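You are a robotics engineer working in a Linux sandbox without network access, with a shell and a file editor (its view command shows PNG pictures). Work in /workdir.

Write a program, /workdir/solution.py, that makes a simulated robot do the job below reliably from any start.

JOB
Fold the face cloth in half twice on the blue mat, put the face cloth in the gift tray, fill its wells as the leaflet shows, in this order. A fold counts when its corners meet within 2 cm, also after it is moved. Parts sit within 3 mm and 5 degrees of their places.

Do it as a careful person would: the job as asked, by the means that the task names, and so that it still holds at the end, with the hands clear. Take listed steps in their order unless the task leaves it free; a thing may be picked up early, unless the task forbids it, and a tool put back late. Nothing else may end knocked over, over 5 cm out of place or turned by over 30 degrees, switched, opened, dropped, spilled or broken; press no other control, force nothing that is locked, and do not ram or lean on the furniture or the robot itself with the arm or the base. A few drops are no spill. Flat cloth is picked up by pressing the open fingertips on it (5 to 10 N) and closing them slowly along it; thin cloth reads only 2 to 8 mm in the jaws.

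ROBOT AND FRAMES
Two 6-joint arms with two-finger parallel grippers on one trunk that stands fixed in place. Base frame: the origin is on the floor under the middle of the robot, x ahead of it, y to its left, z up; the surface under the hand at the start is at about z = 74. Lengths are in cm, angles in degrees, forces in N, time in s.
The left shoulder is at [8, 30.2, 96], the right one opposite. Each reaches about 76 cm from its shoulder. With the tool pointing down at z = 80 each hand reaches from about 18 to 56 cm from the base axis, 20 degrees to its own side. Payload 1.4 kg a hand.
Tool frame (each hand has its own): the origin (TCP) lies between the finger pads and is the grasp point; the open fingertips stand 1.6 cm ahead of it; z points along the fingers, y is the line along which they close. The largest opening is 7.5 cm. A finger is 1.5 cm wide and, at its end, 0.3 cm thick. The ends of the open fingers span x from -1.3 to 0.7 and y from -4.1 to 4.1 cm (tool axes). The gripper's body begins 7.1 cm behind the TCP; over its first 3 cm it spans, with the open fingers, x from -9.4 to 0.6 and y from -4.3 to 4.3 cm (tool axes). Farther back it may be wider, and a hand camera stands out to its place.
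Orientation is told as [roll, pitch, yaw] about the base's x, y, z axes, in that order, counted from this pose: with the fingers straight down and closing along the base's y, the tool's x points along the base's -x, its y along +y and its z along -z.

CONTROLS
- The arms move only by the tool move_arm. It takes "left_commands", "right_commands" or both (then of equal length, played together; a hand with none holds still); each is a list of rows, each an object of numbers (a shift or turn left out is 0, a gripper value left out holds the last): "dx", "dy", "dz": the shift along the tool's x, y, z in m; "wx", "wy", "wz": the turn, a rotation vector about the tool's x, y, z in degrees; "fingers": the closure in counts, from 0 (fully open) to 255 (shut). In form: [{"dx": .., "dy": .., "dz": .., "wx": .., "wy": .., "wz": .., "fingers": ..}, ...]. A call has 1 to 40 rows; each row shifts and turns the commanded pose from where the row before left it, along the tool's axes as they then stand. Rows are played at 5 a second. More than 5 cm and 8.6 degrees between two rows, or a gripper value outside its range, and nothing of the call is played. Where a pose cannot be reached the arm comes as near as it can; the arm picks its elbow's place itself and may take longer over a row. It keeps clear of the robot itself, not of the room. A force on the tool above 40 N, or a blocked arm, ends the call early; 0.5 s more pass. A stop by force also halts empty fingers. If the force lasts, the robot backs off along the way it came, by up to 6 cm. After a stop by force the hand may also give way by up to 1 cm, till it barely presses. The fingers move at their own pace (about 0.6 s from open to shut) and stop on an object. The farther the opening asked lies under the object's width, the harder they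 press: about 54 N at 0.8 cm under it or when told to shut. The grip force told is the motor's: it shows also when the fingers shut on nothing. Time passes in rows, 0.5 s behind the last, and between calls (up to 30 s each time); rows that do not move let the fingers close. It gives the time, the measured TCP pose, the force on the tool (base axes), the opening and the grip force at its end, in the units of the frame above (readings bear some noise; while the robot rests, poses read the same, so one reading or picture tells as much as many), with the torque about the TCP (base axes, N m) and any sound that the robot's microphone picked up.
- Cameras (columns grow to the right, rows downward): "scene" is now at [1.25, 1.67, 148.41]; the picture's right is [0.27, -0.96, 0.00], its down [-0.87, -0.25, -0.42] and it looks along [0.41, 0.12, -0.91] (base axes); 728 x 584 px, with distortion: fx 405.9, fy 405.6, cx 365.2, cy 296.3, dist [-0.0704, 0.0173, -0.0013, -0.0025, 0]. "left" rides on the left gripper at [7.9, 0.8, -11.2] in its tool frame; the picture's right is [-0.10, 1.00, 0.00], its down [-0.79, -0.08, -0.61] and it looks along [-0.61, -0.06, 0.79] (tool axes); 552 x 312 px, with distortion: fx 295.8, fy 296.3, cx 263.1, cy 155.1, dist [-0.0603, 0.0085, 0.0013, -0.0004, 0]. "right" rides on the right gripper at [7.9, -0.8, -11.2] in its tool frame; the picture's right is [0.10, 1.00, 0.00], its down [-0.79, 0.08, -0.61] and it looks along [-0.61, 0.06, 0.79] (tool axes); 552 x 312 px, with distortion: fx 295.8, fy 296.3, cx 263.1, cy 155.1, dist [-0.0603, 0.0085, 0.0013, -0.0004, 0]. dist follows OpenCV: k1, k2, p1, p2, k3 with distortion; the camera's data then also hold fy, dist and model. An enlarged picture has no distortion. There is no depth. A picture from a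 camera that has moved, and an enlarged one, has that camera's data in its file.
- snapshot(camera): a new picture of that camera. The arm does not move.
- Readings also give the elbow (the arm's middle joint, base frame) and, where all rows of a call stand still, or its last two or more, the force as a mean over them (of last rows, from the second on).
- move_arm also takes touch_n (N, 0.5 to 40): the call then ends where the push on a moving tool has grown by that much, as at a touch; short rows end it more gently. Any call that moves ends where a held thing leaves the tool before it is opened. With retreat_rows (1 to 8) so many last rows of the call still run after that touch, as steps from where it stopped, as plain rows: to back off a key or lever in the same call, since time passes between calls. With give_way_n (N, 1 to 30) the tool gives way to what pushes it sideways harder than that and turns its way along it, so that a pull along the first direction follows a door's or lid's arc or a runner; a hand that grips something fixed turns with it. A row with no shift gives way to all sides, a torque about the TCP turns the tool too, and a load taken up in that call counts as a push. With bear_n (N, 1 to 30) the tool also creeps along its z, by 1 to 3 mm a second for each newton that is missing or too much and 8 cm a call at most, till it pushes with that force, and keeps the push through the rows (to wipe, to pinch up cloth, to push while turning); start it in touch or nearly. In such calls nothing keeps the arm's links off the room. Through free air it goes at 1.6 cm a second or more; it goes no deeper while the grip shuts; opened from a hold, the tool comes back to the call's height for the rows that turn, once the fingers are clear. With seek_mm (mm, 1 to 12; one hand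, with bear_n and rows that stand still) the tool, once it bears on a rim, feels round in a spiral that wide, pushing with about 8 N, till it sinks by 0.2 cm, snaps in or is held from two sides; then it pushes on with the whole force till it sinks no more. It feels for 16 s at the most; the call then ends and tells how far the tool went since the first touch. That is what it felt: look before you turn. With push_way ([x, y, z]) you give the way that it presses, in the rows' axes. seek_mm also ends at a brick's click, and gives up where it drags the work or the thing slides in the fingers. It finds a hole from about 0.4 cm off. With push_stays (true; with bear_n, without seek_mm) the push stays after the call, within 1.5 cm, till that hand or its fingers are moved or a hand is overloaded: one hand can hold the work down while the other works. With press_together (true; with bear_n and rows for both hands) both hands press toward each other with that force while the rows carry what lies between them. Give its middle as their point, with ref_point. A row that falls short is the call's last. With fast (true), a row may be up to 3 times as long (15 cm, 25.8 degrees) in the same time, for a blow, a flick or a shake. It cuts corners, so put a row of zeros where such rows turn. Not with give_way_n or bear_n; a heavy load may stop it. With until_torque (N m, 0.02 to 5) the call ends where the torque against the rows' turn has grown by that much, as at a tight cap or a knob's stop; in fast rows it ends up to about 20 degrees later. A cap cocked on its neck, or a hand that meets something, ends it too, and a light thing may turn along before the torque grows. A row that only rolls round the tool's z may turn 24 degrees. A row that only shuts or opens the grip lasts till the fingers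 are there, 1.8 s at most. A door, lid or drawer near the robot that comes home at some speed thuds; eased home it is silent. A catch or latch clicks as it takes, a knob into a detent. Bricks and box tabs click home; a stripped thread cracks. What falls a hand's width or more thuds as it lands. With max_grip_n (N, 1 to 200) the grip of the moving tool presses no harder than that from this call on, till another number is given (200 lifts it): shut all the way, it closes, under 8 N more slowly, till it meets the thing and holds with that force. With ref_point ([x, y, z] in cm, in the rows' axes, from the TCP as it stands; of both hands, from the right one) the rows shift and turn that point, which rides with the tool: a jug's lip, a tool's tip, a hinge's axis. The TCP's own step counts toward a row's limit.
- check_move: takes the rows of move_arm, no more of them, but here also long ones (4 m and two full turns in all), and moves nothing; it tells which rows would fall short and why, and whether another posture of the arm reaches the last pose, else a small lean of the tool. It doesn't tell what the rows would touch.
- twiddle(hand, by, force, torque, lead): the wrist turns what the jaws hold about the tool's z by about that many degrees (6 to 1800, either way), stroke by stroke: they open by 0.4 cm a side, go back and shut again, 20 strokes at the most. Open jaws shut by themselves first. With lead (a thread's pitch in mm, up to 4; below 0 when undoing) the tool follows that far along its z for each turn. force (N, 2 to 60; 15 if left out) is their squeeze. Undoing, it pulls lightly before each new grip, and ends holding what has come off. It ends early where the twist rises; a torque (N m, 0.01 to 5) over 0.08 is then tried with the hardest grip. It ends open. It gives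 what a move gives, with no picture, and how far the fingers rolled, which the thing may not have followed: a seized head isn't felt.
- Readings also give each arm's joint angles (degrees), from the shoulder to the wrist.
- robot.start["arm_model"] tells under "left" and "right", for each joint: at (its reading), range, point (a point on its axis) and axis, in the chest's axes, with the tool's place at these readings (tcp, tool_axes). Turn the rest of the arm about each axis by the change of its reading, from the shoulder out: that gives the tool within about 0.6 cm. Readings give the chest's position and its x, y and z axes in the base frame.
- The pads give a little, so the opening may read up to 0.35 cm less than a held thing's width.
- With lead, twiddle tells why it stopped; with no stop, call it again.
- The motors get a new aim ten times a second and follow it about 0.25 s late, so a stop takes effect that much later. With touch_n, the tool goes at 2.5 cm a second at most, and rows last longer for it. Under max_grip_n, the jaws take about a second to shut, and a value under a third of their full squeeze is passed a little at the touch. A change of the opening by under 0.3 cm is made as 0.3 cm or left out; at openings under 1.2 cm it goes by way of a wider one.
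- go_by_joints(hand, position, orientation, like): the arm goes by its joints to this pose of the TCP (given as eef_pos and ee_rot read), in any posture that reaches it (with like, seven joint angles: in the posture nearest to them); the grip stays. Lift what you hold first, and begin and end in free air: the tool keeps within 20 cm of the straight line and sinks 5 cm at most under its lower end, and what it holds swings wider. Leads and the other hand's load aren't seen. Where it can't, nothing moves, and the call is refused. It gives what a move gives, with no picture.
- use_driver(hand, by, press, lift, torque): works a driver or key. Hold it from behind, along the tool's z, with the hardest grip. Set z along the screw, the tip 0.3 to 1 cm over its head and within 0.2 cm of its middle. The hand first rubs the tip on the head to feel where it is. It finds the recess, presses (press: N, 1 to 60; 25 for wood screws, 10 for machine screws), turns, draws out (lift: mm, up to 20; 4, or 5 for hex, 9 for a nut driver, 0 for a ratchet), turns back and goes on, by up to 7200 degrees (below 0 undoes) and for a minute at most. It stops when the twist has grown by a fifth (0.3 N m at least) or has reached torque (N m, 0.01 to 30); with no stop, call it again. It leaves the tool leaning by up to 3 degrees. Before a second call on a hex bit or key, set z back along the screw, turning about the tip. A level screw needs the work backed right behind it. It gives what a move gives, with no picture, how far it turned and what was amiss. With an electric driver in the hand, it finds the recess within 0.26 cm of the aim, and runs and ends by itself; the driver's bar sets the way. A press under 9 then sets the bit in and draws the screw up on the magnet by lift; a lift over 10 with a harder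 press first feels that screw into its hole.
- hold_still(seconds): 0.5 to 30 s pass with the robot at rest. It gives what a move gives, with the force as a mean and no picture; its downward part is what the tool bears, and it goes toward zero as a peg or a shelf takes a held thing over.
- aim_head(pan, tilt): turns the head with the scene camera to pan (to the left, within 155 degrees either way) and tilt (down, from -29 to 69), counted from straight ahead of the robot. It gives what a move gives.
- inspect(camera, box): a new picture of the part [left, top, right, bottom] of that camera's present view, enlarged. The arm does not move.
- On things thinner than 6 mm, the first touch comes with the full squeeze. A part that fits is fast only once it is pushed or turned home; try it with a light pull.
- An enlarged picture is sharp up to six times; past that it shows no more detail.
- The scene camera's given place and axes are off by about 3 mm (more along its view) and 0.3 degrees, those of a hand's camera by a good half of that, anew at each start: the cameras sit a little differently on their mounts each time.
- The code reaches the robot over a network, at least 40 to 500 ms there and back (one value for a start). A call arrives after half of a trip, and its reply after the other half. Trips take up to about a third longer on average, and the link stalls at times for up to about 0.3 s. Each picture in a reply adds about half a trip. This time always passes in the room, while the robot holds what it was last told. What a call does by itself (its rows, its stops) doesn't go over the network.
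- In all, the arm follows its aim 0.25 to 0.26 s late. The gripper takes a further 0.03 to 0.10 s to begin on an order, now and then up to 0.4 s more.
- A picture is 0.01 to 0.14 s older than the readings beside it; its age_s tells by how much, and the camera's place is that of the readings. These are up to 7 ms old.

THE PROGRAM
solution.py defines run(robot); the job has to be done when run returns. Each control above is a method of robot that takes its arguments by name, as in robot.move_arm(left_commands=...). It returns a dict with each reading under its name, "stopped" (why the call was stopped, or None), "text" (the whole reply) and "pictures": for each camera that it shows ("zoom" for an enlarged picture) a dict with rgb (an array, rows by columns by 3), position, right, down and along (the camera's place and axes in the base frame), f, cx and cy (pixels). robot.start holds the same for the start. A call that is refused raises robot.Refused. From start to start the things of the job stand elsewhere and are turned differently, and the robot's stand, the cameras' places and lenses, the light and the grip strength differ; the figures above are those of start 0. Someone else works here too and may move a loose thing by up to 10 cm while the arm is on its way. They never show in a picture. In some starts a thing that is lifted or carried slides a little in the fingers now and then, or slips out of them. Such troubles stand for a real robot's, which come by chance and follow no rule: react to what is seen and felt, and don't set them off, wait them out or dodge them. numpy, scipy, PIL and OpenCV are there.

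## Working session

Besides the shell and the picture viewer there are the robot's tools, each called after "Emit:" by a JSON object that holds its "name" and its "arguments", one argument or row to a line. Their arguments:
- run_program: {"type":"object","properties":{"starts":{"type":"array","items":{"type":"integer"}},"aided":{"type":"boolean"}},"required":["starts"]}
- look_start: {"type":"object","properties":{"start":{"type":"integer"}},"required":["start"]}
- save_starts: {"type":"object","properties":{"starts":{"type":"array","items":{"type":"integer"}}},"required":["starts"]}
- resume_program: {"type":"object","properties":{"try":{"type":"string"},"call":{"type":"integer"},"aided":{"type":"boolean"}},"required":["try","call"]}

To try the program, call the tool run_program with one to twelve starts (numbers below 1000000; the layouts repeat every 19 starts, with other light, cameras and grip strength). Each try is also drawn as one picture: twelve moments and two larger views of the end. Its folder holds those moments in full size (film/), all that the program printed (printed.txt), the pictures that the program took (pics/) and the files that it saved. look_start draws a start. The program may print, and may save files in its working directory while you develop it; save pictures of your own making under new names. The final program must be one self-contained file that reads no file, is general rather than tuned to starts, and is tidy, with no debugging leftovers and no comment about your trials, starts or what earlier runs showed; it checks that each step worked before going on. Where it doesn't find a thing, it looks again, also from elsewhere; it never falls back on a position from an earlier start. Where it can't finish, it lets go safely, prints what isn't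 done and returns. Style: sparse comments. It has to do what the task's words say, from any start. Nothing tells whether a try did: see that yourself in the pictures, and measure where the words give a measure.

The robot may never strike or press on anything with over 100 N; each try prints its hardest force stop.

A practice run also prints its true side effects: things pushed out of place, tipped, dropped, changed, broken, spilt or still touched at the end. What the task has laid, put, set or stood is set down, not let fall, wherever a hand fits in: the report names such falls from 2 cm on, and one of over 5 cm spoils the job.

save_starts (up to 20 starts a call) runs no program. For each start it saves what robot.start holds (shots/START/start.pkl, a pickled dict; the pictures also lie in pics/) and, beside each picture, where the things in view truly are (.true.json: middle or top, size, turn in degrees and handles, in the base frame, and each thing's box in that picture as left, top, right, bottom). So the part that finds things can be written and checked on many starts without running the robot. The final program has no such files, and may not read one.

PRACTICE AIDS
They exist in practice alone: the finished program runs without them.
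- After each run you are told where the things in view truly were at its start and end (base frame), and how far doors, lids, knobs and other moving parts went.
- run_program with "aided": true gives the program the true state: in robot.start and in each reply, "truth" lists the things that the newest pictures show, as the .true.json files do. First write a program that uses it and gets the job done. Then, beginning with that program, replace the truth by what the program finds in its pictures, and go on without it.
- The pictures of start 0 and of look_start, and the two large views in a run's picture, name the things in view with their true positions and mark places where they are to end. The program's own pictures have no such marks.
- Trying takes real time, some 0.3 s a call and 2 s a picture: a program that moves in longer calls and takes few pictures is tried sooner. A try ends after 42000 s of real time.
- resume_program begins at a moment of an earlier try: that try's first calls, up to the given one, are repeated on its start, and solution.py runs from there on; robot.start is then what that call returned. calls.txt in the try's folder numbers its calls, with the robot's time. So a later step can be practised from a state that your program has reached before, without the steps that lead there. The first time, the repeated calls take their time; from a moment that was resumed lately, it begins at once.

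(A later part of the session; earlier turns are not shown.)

```bash
cd /workdir && wc -l src/*.py && cat src/j_cloth.py
```

```text
   136 src/a_geom.py
    86 src/b_kin.py
   187 src/c_motion.py
   223 src/d_wood.py
    50 src/e_colour.py
   275 src/f_goods.py
   117 src/g_clothsee.py
    77 src/h_room.py
   253 src/i_worker.py
   455 src/j_cloth.py
   348 src/k_pack.py
    17 src/z_run.py
  2224 total


class Hold:
    """A hand at a point of the cloth's edge, or at many. A stage is: run in from that point, height, tip, opening."""

    def __init__(self, hand, flip, lean, edge, inward, floor=MAT_Z):
        self.hand, self.flip, self.lean = hand, flip, lean
        self.edge, self.inward = at(edge, floor), inward

    def moved(self, edge, inward, floor=MAT_Z):
        return Hold(self.hand, self.flip, self.lean, edge, inward, floor)

    def pose(self, stage):
        R = tipped(self.inward + 90 * self.flip, self.lean, self.inward, stage[2])
        p = self.edge + way(self.inward) * stage[0] + UP * stage[1] - R @ FINGERTIP
        return p, np.broadcast_to(R, p.shape + (3,))

    def path(self, stages):
        return [self.pose(stage) for stage in stages]

    def ease(self, room, stages):
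        ease = np.full(self.edge.shape[:-1] or 1, 1.8)
        for stage in stages:
            p, R = self.pose(stage)
            left = ease > 0
            if left.any():
                ease[left] = np.minimum(ease[left], room.ease(self.hand, p.reshape(-1, 3)[left], R.reshape(-1, 3, 3)[left], stage[3]))
        return ease


class Pinch:
    """The inner finger stands on the cloth at this depth, and the outer one slides in from beside the edge."""

    def __init__(self, depth, tip, press=0, least=0.0, held=0.0):
        self.depth, self.tip, self.press, self.least, self.held = depth, tip, press, least, held
        self.height = 0.5 + held / 2
        self.opening = min((depth + 0.9) / way(tip)[0], 7.5)
        self.stages = [self.stage(self.opening), self.stage(0.4, 4)]

    def stage(self, opening, lift=0):
        half = way(self.tip) * opening / 2
        return self.depth - half[0], 0.1 + half[1] + lift, self.tip, opening


class Folder:
    """Spreads the cloth, folds it twice and puts it in the tray."""
    CORNER, END, STACK, UNPINCH = Pinch(3.2, 0, 7, 0.15), Pinch(4.0, 4, 9, 0.58), Pinch(6.6, 10, 9, 0.5, 1.3), Pinch(6.6, 0)
    INSET, END_FROM_EDGE, END_SHIFT, STACK_FROM_END = 2.0, 4.3, 0.35, 4.2
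    STRIPE, EVEN_GRIP, SPRING_BACK = 10.7, (0.55, 0.78), 2.0
    # The second fold draws the outer layer in. For that, the first leaves the top layer askew: its corners ahead by these, and aside.
    LEEWAY, ASIDE = np.array([-0.4, 0.45]), 0.9
    HANG = [(2, 17, 25, 0.4)] + [(-4, 28.4, 25, 0.4)] * 4
    LAY = [(-3, 25.9, 25, 0.4), (3.5, 21.9, 25, 0.4), (15.5, 9.9, 25, 0.4)]
    BACK = [(12, 10, 25, 0.4), (7, 6, 25, 0.4), (2.8, 2.6, 25, 0.4)]
    DROP = [(2.4, 1.7, 25, 3.0), (-0.3, 5.2, 17, 3.0), (-1.3, 9.1, 0, 3.0)]
    END_UP = [(7, 4.3, 0, 0.8)]
    END_OVER = [(-13.5, 8.5, -10, 0.8), (-7.1, 6.5, -25, 0.8)]
    END_DOWN = [(-3.9, 4, -25, 0.8), (-4.25, 4, -25, 0.8)]
    END_DROP = [(-3.85, 3, -25, 4.3), (-2.5, 3.5, 0, 4.3), (0.6, 4.1, 20, 4.3), (3.6, 4.6, 20, 4.3), (3.9, 8.5, 10, 4.3)]
    STACK_UP = [(8.5, 4.5, 25, 1.2), (11.3, 9, 25, 1.2), (12, 15.2, 25, 1.2)]
    STACK_DOWN = [(14, 14.7, 25, 1.2), (14, 9.2, 25, 1.2), (11, 6.5, 25, 1.2), (8.6, 4.5, 25, 1.2)]
    STACK_DROP = [(6.8, 2.6, 12, 1.2), UNPINCH.stage(1.2, 1.8), UNPINCH.stage(5.4, 1.1), UNPINCH.stage(5.4, 7)]

    def __init__(self, worker):
        self.worker, self.room = worker, worker.room
        self.ahead, self.side, self.seen = 0.0, 1, None
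        self.done, self.tried = 0, []
        self.ways = list(product(worker.hands, (1, -1), (0, 15, 30, -15)))

    def mask(self, view, area, in_tray=False):
        w = self.worker
        hidden = cover(view, [w.board.box()] + [w.tray.box()] * (not in_tray) + [f.solid() for f in w.found.values()], 2)
        shown = cover(view, [at(area, MAT_Z)]) & cover(view, [at(w.mat_area, MAT_Z)]) & ~(hidden | w.robot_in(view))
        return cloth_mask(view, w.mat, shown, in_tray)

    def outline(self, round_about=None, levels=(CLOTH_TOP,), in_tray=False):
        """The cloth's outline, from an enlarged picture of that area or of where it is found."""
        w = self.worker
        if round_about is None:
            view = w.snap()
            self.seen = self.mask(view, rectangle(((w.back - w.mat_front) / 2, 55), ((w.back + w.mat_front) / 2, 15)))
            round_about = outline_of(view, self.seen)
            if not len(round_about):
                raise Mishap('the cloth is not to be seen')
        low, high = round_about[:, :2].min(0) - 3, round_about[:, :2].max(0) + 3
        low[0] = max(low[0], w.mat_front + 0.3)
        area = rectangle((high - low) / 2, (high + low) / 2)
        view = w.zoom(w.view, at(area, MAT_Z + 1))
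        return outline_of(view, self.mask(view, area, in_tray), levels)

    def quad(self, layers, length):
        """The corners of the folded cloth, if it lies square with about that length."""
        quad = quad_of(self.outline(levels=CLOTH_TOP + np.array([0, 0.8 * (layers - 1)])), self.ahead)
        if quad is None or abs(dist(quad, np.roll(quad, -1, 0)) - [CLOTH_SIDE / 2, length] * 2).max() > 2.6:
            raise Mishap('the folded cloth does not lie square')
        self.ahead = heading(quad[2] - quad[1]) - 90
        return quad

    def unmoved(self):
        """Whether what shows of the cloth's rim is where it was seen."""
        w, view = self.worker, self.worker.snap()
        cloth, mat = cloth_and_mat(view, w.mat)
        clear = w.robot_in(view) == 0
        inside = clear & ndi.binary_erosion(self.seen, iterations=3)
        return (mat > np.maximum(cloth, 0.4))[inside].sum() < 30 + 0.03 * inside.sum()

    def edge_seen(self, view, ends, out, height, span):
        """How far out from these two points the cloth's edge is in a hand's picture, or None."""
        beside = cover(view, [np.vstack([ends + out * run for run in (span - 2.3, span + 1)])])
        shares = cloth_and_mat(view, mat_colour(view, beside) if beside.sum() > 100 else self.worker.mat)
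        return edge_offsets(view, *shares, ends[:, :2], out, MAT_Z + height, span)

    def sighted(self, hold, height):
        """The hold, moved onto the cloth's edge as the hand's own camera sees it."""
        out = -way(hold.inward)
        offsets = self.edge_seen(self.worker.snap(hold.hand), hold.edge + np.cross(UP, out) * [[-1.8], [1.8]], out, height, 1.8)
        return hold if offsets is None else hold.moved(hold.edge + out * offsets.mean(), hold.inward)

    def slide(self, hold, stages, openings, shift=0.0, **options):
        """Moves the hand in step with its fingers, which are quicker by a row."""
        poses = hold.path(stages[1:] + stages[-1:] * 2)
        self.worker.move({hold.hand: [(p + shift, R, opening) for (p, R), opening in zip(poses, np.r_[openings, openings[-1]])]}, **options)

    def pinch(self, hold, pinch):
        w, hand = self.worker, hold.hand
        above, R = hold.pose(pinch.stage(pinch.opening))
        w.go(hand, above + UP * 1.3)
        w.settle([hand])
        push = dict(bear_n=pinch.press, push_way=(R.T @ -UP).tolist())
        w.stay(hand, 7, may_stop=True, **dict(push, bear_n=3.0))
        w.stay(hand, 7, may_stop=True, **push)
        miss, openings = hand.p - above, np.linspace(pinch.opening, 0, 9)
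        self.slide(hold, [pinch.stage(a) for a in openings.clip(pinch.held)], openings, miss, may_stop=True, max_grip_n=200, **push)
        if hand.opening > pinch.held + 1.4 or hand.grip < 5:
            w.jaws([hand], 0)
        caught = hand.opening
        w.go(hand, hand.p + UP * 1.5)
        return caught > pinch.least and hand.opening > 0.15

    def put_back(self, hold, pinch):
        openings = np.linspace(0.8, pinch.opening, 6)
        self.worker.move({hold.hand: hold.path([pinch.stage(0.8, 0.5)])})
        self.slide(hold, [pinch.stage(a, 0.5) for a in openings], openings, may_stop=True)
        self.worker.move({hold.hand: hold.path([pinch.stage(pinch.opening, 4)])}, step=2)

    def grasp(self, holds, pinch, wanted=(0.0, 7.5)):
        """Pinches the cloth; anew if the fingers do not hold the wanted thickness."""
        w = self.worker
        for hold in holds:
            w.jaws([hold.hand], pinch.opening)
            w.travel(hold.hand, *hold.pose(pinch.stage(pinch.opening, 4)))
        if not self.unmoved():
            raise Mishap('the cloth was moved')
        if w.tray_moved():
            raise Mishap('the tray was moved')
        for hold in holds:
            for last in (False, False, True):
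                hold = self.sighted(hold, pinch.height)
                if self.pinch(hold, pinch) and (last or wanted[0] < hold.hand.opening < wanted[1]):
                    break
                self.put_back(hold, pinch)
            else:
                raise Mishap('the %s fingers did not catch the cloth' % hold.hand.name)

    def carry(self, holds, stages, step=1.5):
        self.worker.move({hold.hand: hold.path(stages) for hold in holds}, step=step)
        if any(hold.hand.opening < 0.15 for hold in holds):
            raise Mishap('the cloth slipped from the fingers')

    def hanging(self, hands):
        """A solid round the cloth that hangs from these hands."""
        spread = 5 if len(hands) > 1 else 8
        below = [hand.p + grid((-spread, spread), (-spread, spread), (0, MAT_Z - hand.p[2])) for hand in hands]
        return [np.vstack(below)]

    def let_go(self, holds, stages):
        w, hands = self.worker, [hold.hand for hold in holds]
        self.carry(holds, stages[:1])
        w.jaws(hands, stages[0][3])
        self.carry(holds, stages[1:], 2)
        w.park(*hands)

    def corner_hold(self, hand, flip, lean, corner, yaw, side):
        """A hand on the edge that leaves the corner with that heading; side is 1 at the edge's left end."""
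        return Hold(hand, flip, lean, corner + way(yaw)[..., :2] * self.INSET, yaw - 90 * side)

    def corner_holds(self, ends):
        """For the right and the left hand, the ways to hold its end of an edge."""
        return [[self.corner_hold(hand, hand.side, lean, *end, hand.side) for lean in leans]
                for hand, end, leans in zip(self.worker.hands[::-1], ends, ((20, 30, 10, 38), (10, 20, 0, 30)))]

    def apart(self, *holds):
        """The gap between the two hands as they pinch."""
        one, other = (Room.BALLS[:, :3] @ R.T + p for p, R in (hold.pose(self.CORNER.stage(0.4)) for hold in holds))
        return (dist(one[:, None], other) - Room.BALLS[:, 3:] - Room.BALLS[:, 3]).min()

    def plan_corners(self, pairs):
        """Holds for both hands on one of these pairs of corners, or None."""
        for right, left in pairs:
            ways = self.corner_holds([(right.p, right.ahead), (left.p, left.behind)])
            ways = [[(hold.ease(self.room, self.CORNER.stages)[0], i, hold) for i, hold in enumerate(some)] for some in ways]
            fit, holds = max(((min(one, other, self.apart(a, b) - 1.5, 1.0) - (i + j) / 50, [a, b])
                              for (one, i, a), (other, j, b) in product(*ways)), key=lambda option: option[0])
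            if fit > 0.45:
                return holds

    def gaps(self, rims):
        return np.minimum(self.room.gap(rims, far=5.0), rims[..., 0].min(-1) - self.worker.mat_front + 1)

    def drags(self, outline, held, other, side):
        """Ways to drag one corner till its edge is taut: how well both hands then get at that edge, the hold, and where it ends."""
        goals = held.p + grid(np.arange(-20, 21, 2), np.arange(-20, 21, 2))
        goals = goals[dist(goals, other.p) > (25 if other.flaw < 2.2 else 32)]
        if held.flaw > 3.5 or not len(goals):
            return
        trails = goals + unit(other.p - goals) * np.minimum(dist(goals, other.p), 26.5)[:, None]
        rim, yaws = outline[::8], heading(trails - goals)
        share = (dist(rim, other.p) / (dist(rim, other.p) + dist(rim, held.p)))[:, None]
        swept = rim + share * (goals - held.p)[:, None] + (1 - share) * (trails - other.p)[:, None]
        value = np.minimum(self.gaps(at(swept, MAT_Z)), 3.5) / 2 - dist(goals, held.p) / 15 - held.flaw / 5
        ways = self.corner_holds([(goals, yaws), (trails, yaws + 180)][::-side])
        value += np.min([np.max([hold.ease(self.room, self.CORNER.stages) for hold in some], 0) for some in ways], 0).clip(-3, 1.3)
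        some, yaw = np.argsort(-value)[:25], held.behind if side > 0 else held.ahead
        for how in self.ways:
            hold, there = self.corner_hold(*how, held.p, yaw, side), self.corner_hold(*how, goals[some], yaws[some], side)
            ease = np.minimum(hold.ease(self.room, self.CORNER.stages), there.ease(self.room, self.DROP)).clip(max=1.0)
            total = value[some] + ease + 5 * (ease > 0.3) - abs(hold.lean) / 100 - abs(wrap(yaws[some] - yaw)) / 150
            best = total.argmax()
            if ease[best] > 0:
                yield total[best], hold, hold.moved(there.edge[best], there.inward[best])

    def plan_drag(self, outline, pairs):
        """Where no two corners show on one edge, a corner's edge is drawn out of the heap."""
        edges = [(pair[k], pair[1 - k], 2 * k - 1) for pair in pairs[:1] for k in (0, 1)]
        edges = edges or [(corner, Corner(outline, round((corner.run - side * CLOTH_SIDE) / 0.2)), side)
                          for corner in corners_of(outline)[:3] for side in (1, -1)]
        drags = [drag for edge in edges for drag in self.drags(outline, *edge)]
        if not drags:
            raise Mishap('no corner of the cloth is in reach')
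        return max(drags, key=lambda drag: drag[0])[1:]

    def free_corners(self):
        """Holds on two corners of one edge; the cloth is dragged by one corner until there are such."""
        for _ in range(4):
            outline = self.outline()
            pairs = corner_pairs(outline)
            holds = self.plan_corners(pairs)
            if holds:
                return holds
            hold, there = self.plan_drag(outline, pairs)
            self.grasp([hold], self.CORNER)
            self.carry([there], self.BACK[-1:])
            self.let_go([there], self.DROP)
        raise Mishap('two corners of the cloth could not be got at')

    def edge_hold(self, hand, lean, origin, ahead):
        """A hand at its end of the edge that has its middle at origin."""
        return Hold(hand, -hand.side, lean, origin + way(ahead + 90)[..., :2] * hand.side * (CLOTH_SIDE / 2 - self.INSET), ahead)

    def tray_holds(self, hold, middle):
        """The four ways to lay the cloth in the tray; middle is from the held edge to its middle, along and across."""
        tray = self.worker.tray
        inward = tray.pose[2] + 90 * np.arange(4)
        return hold.moved(tray.world(Tray.COMPARTMENT) - turn(UP, inward) @ at(middle, 0), inward, MAT_Z + Tray.FLOOR)

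    def plan_spread(self, holds):
        """Where to lay the cloth out so that all later steps are in reach: its near edge's middle, heading, leans, and the end to fold over."""
        w, room = self.worker, self.room
        x = grid(np.arange(max(27, w.mat_front + 4.5), 39, 1.5), np.arange(-2, 38, 0.75), np.arange(-18, 19, 6))
        rim = along(rectangle((8.5, CLOTH_SIDE / 2), (8.5, 0)), 1.5)[0]
        gaps = self.gaps(at(x[:, None, :2], MAT_Z) + at(rim, 0) @ turn(UP, x[:, 2]).swapaxes(1, 2))
        x, gaps = (a[gaps > min(1.5, gaps.max() - 0.5)] for a in (x, gaps))
        leans, stages = (10, 20, 30), [self.HANG[-1], self.LAY[-1]] + self.DROP
        first = np.array([[self.edge_hold(hold.hand, lean, x[:, :2], x[:, 2]).ease(room, stages) - abs(lean - hold.lean) / 40
                           for lean in leans] for hold in holds])
        keep = np.argsort(-first.max(1).min(0) - np.minimum(gaps, 3.5) / 2)[:300]
        x, gaps, first, scores = x[keep], gaps[keep], first[..., keep], []
        for side in (1, -1):
            def end(side, run):
                return x[:, :2] + (way(x[:, 2]) * run + way(x[:, 2] + 90) * side * CLOTH_SIDE / 2)[:, :2], x[:, 2] - 90 * side
            second = [self.second_ease(Hold(*how, *end(side, 4.5)), end(-side, 4.5)[0]) for how in self.ways]
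            near = x[:, :2] - way(x[:, 2] + 90)[:, :2] * side * (CLOTH_SIDE / 2 - self.STACK_FROM_END)
            third = [self.stack_ease(Hold(*how, near, x[:, 2]), (7.2 + self.SPRING_BACK, side * (7 - self.STACK_FROM_END))).max(0) for how in self.ways]
            ease = np.array([*first.max(1), np.max(second, 0), np.max(third, 0)])
            scores.append(ease.min(0) + 0.1 * ease.sum(0) + np.minimum(gaps, 3.5) / 2 - abs(x[:, 2]) / 60 - x[:, 0] / 60 + 0.15 * side)
        other, best = np.unravel_index(np.argmax(scores), np.shape(scores))
        return x[best, :2], x[best, 2], [leans[e[:, best].argmax()] for e in first], 1 - 2 * other

    def fold_once(self):
        """Hangs the cloth by two corners, lays over half of it down, and brings those corners back onto the other two."""
        w, holds = self.worker, self.free_corners()
        origin, ahead, leans, self.side = self.plan_spread(holds)
        hands = [hold.hand for hold in holds]

        def edge():
            return [self.edge_hold(hand, lean, origin, ahead) for hand, lean in zip(hands, leans)]
        self.grasp(holds, self.CORNER)
        self.carry(holds, [self.CORNER.stage(0.4, 6.5)], 2.5)
        w.settle(hands, 0.3, 1)
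        self.carry(edge(), self.HANG, 2.5)
        if w.tray_moved(self.hanging(hands)):
            origin, ahead, leans, self.side = self.plan_spread(holds)
            self.carry(edge(), self.HANG[1:], 2.5)
        for again in range(3):
            if again:
                self.carry(edge(), self.LAY[1::-1] + self.HANG[1:], 2.5)
            self.carry(edge(), self.LAY)
            corners = self.laid_corners(origin, ahead)
            if corners is not None:
                break
        else:
            raise Mishap('the cloth did not lie out flat')
        self.ahead, leeway = heading(corners[1] - corners[0]) - 90, self.LEEWAY[::-self.side]
        origin, ahead = self.advanced(corners.mean(0) - way(self.ahead + 90)[:2] * self.side * self.ASIDE, self.ahead, leeway)
        for enough in (0.4, 0.55, np.inf):
            self.carry(edge(), self.BACK)
            w.settle(hands, 0.2, 2)
            leads = self.corner_leads(corners)
            if leads is None or abs(leads - leeway).max() < enough:
                break
            self.carry(edge(), self.BACK[1::-1])
            origin, ahead = self.advanced(origin, ahead, 0.8 * (leeway - leads).clip(-2, 2))
        self.let_go(edge(), self.DROP)

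    def laid_corners(self, origin, ahead):
        """The right and the left corner that lie on the mat; None unless a straight edge runs between them."""
        outline = self.outline(origin + rectangle((5, 15), (2, 0)) @ turn(UP, ahead)[:2, :2].T)
        found = [corner for corner in corners_of(outline) if corner.flaw < 3]
        ends = [origin + way(ahead + 90 * side)[:2] * CLOTH_SIDE / 2 for side in (-1, 1)]
        corners = np.array([min((corner.p for corner in found), key=lambda p: dist(p, end), default=origin) for end in ends])
        if dist(corners, ends).max() < 6 and abs(dist(*corners) - CLOTH_SIDE) < 1.3:
            run, off = ((outline - corners.mean(0)) @ turn(UP, heading(corners[1] - corners[0]))[:2, :2]).T
            if np.ptp(off[(abs(run) < 12.5) & (off > -4)]) < 0.85:
                return corners

    def advanced(self, origin, ahead, shifts):
        """An edge's middle and heading after its right and left corner have gone ahead by these."""
        return origin + way(ahead)[:2] * shifts.mean(), ahead - np.degrees((shifts[1] - shifts[0]) / CLOTH_SIDE)

    def corner_leads(self, corners):
        """How far the two held corners would come to lie ahead of these, told by the stripe on the top layer."""
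        w, out = self.worker, way(self.ahead)
        view = w.zoom(w.view, [at(corners, MAT_Z) + out * run for run in (-3, 17)])
        shares = colour_shares(view, w.mat)
        return edge_offsets(view, shares['cream'] + shares['white'], shares['purple'], corners + out[:2] * self.STRIPE, out, MAT_Z + 2)

    def second_ease(self, hold, goal):
        return np.minimum(hold.ease(self.room, self.END.stages),
                          hold.moved(goal, hold.inward).ease(self.room, self.END_OVER + self.END_DROP)) - abs(hold.lean) / 60

    def choose(self, edge, inward, score):
        """The best hold at this point of an edge; one that has failed before counts for less."""
        how = max(self.ways, key=lambda how: score(Hold(*how, edge, inward)) - 0.3 * self.tried.count(how))
        self.tried.append(how)
        return Hold(*how, edge, inward)

    def onto_end(self, hold, corner):
        """The hold, moved onto the end that lies at this corner as the hand's own camera sees it."""
        out = way(hold.inward)
        offsets = self.edge_seen(self.worker.snap(hold.hand), at(corner, MAT_Z) + way(self.ahead) * [[0.5], [11]], out, 1.2, 2.4)
        return hold.moved(hold.edge + out * ((at(corner, MAT_Z) - hold.edge) @ out + (-0.3 if offsets is None else offsets[0])), hold.inward)

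    def fold_twice(self):
        """Brings one end over onto the other."""
        w, quad = self.worker, self.quad(2, CLOTH_SIDE)
        near, out = quad[[0, 3]], way(self.ahead)[:2]
        ends = near + unit(quad[[1, 2]] - quad[[0, 3]]) * self.END_FROM_EDGE
        start, goal = ends[::-self.side] + [0 * out, out * self.END_SHIFT]
        hold = self.choose(start, self.ahead - 90 * self.side, lambda hold: min(self.second_ease(hold, goal)[0], 1.2 - abs(hold.lean) / 60)
                           + 0.1 * hold.flip * self.side)
        self.grasp([hold], self.END, self.EVEN_GRIP)
        self.carry([hold], self.END_UP)
        over = hold.moved(goal, hold.inward)
        self.carry([over], self.END_OVER)
        over = self.onto_end(over, near[::self.side][0])
        self.carry([over], self.END_DOWN)
        w.settle([hold.hand], 0.15, 2)
        self.let_go([over], self.END_DROP)

    def stack_ease(self, hold, middle):
        there = self.tray_holds(hold, middle).ease(self.room, self.STACK_DOWN[:2] + self.STACK_DROP)
        return np.minimum(hold.ease(self.room, self.STACK.stages + self.STACK_UP[-1:]), there[:, None]) - abs(hold.lean) / 60

    def near_edge(self, quad):
        """Where the folded cloth is held, the heading in from there, and the way from there to its middle."""
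        open_end, spine = quad[[0, 3][::self.side]]
        edge, inward = open_end + unit(spine - open_end) * self.STACK_FROM_END, heading(quad[0] - quad[3]) + 90
        return edge, inward, turn(UP, -inward)[:2, :2] @ (quad.mean(0) - edge) + [self.SPRING_BACK, 0]

    def unpinch(self, hold):
        """Lets go while the inner finger pins the layers, so that they do not slide."""
        w, openings = self.worker, np.linspace(1.2, 5.4, 6)
        self.carry([hold], self.STACK_DROP[:2])
        w.settle([hold.hand], 0.2, 1)
        self.carry([hold], [self.UNPINCH.stage(1.2, 1.1)])
        self.slide(hold, [self.UNPINCH.stage(a, 1.1) for a in openings], openings)
        self.carry([hold], self.STACK_DROP[-1:])

    def to_tray(self):
        """Lifts the folded cloth by its near edge and drags it down into the tray."""
        w, (edge, inward, middle) = self.worker, self.near_edge(self.quad(4, CLOTH_SIDE / 2))

        def scores(hold):
            turns = wrap(self.tray_holds(hold, middle).inward - inward)
            return np.minimum(self.stack_ease(hold, middle)[:, 0], 1.2 - abs(hold.lean) / 60) - abs(turns) / 600
        hold = self.choose(edge, inward, lambda hold: scores(hold).max())
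        hand = hold.hand
        self.grasp([hold], self.STACK)
        self.carry([hold], self.STACK_UP)
        w.settle([hand], 0.3, 1)
        for _ in range(4):
            there, best = self.tray_holds(hold, middle), scores(hold).argmax()
            over = hold.moved(there.edge[best], there.inward[best], there.edge[best, 2])
            above = over.pose(self.STACK_DOWN[0])
            w.move({hand: list(zip(*hand.kin.arc(hand.aim, above, 4))) + [above] * 3}, step=2.5)
            if not w.tray_moved(self.hanging([hand])):
                self.carry([over], self.STACK_DOWN[1:])
                if not w.tray_moved(self.hanging([hand])):
                    break
                self.carry([over], self.STACK_UP)
        with suppress(Mishap):
            self.unpinch(over)
        self.back_off()

    def check_in_tray(self):
        w = self.worker
        area = w.tray.world(at(rectangle((9.5, 9.5), Tray.COMPARTMENT[:2]), 0))
        outline = self.outline(area, CLOTH_TOP + Tray.FLOOR + np.array([0, 2.4]), True)
        if len(outline) < 150 or outside_by(area[:, :2], outline).max() > 1.5:
            raise Mishap('the cloth does not lie in the tray')
        w.cloth_packed = True

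    def back_off(self):
        """Lays down what the hands hold of the cloth, and takes them away."""
        w = self.worker
        for hand in w.hands:
            hand.resync()
        holding = [hand for hand in w.hands if hand.width == 0 and hand.opening > 0.15]
        if holding:
            drops = [max(0, hand.p[2] - MAT_Z - 7) for hand in holding]
            w.move({hand: [(hand.p + drop * (way(self.ahead) / 2 - UP), hand.R)] for hand, drop in zip(holding, drops)}, 1.5, may_stop=True)
        away = [hand for hand in w.hands if not w.parked(hand)]
        if away:
            w.jaws(away, 4.0, may_stop=True)
            w.move({hand: [(at(hand.p, max(hand.p[2], MAT_Z + 12)), hand.R)] for hand in away}, 2, may_stop=True)
        for hand in away:
            w.park(hand)

    def step(self):
        self.worker.survey()
        (self.fold_once, self.fold_twice, self.to_tray, self.check_in_tray)[self.done]()
        self.done, self.tried = self.done + 1, []

    def fold_and_pack(self):
        persist(self.step, self.back_off, lambda: self.done == 4, 11)
```

```bash
cd /workdir && cat exp/e15.py && cat tools/full.sh && cat tools/build.sh
```

```text
VARIANTS = [(0, 1.2), (0, 2.4), (-20, 1.2), (-20, 2.2)]


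def offsets(f, ahead, tag):
    f.worker.snap()
    c = np.array(STATE['truth']['face cloth']['own_corners'], float)
    loc = c @ turn(UP, ahead) * [1, -f.side, 1]
    order = (1, 2, 3, 0) if f.side > 0 else (0, 3, 2, 1)
    log('##', tag, *('(%.1f %.1f %.1f)' % (*(loc[i, :2] - loc[order[0], :2]), c[i, 2] - 74) for i in order), rel(ahead).split(') ')[-1], 't%.1f' % STATE['truth']['face cloth']['top_z'])
    return c[order[1:], :].mean(0)


def release(self, hold, tip, h):
    def stage(opening, lift=0):
        half = way(tip) * opening / 2
        return 6.6 - half[0], h + lift - half[1], tip, opening
    w, openings = self.worker, np.linspace(1.2, 5.4, 6)
    self.carry([hold], [self.STACK_DROP[0], stage(1.2, 0.7)])
    w.settle([hold.hand], 0.2, 1)
    self.carry([hold], [stage(1.2)])
    self.slide(hold, [stage(a) for a in openings], openings)
    self.carry([hold], [stage(5.4, 6)])


def _run(robot):
    w = Worker(robot)
    f = Folder(w)
    w.get_ready()
    persist(f.step, f.back_off, lambda: f.done == 2, 8)
    w.survey()
    edge, inward, middle = f.near_edge(f.quad(4, CLOTH_SIDE / 2))
    stages = f.STACK.stages + f.STACK_UP[-1:] + f.STACK_DOWN[:2] + [(4, 2.5, -20, 5.4), (4, 8, -20, 5.4)]
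    hold = f.choose(edge, inward, lambda hold: min(hold.ease(f.room, stages)[0], 1.2) - abs(hold.lean) / 60)
    log('## hold', hold.hand.name, hold.lean, hold.ease(f.room, stages))
    first, base = int(robot.start['left_joint angles'][1] * 100) % 4, hold
    c0 = offsets(f, inward, 'start')
    for k in range(4):
        tip, h = VARIANTS[(first + k) % 4]
        w.jaws([hold.hand], f.STACK.opening)
        w.travel(hold.hand, *hold.pose(f.STACK.stage(f.STACK.opening, 4)))
        hold = f.sighted(hold, f.STACK.height)
        if not f.pinch(hold, f.STACK):
            log('## missed')
            break
        f.carry([hold], f.STACK_UP)
        w.settle([hold.hand], 0.3, 1)
        down = base.moved(base.edge - way(inward) * 2.0, inward)
        f.carry([down], f.STACK_DOWN)
        release(f, down, tip, h)
        c = offsets(f, inward, 'V%d,%.1f' % (tip, h))
        hold = base.moved(base.edge + (c - c0), inward)
        log('   landed', (c - c0) @ turn(UP, inward))
#!/bin/bash
# whole program + logging -> solution.py
cd /workdir; cat src/*.py exp/log.py exp/glog.py exp/full.py "$@" > solution.py; python3 -m py_compile solution.py && wc -l solution.py; python3 -m pyflakes solution.py 2>/dev/null | head
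#!/bin/bash
# usage: build.sh files...   (concatenate into solution.py)
cd /workdir; cat "$@" > solution.py; python3 -m py_compile solution.py && wc -l solution.py
```

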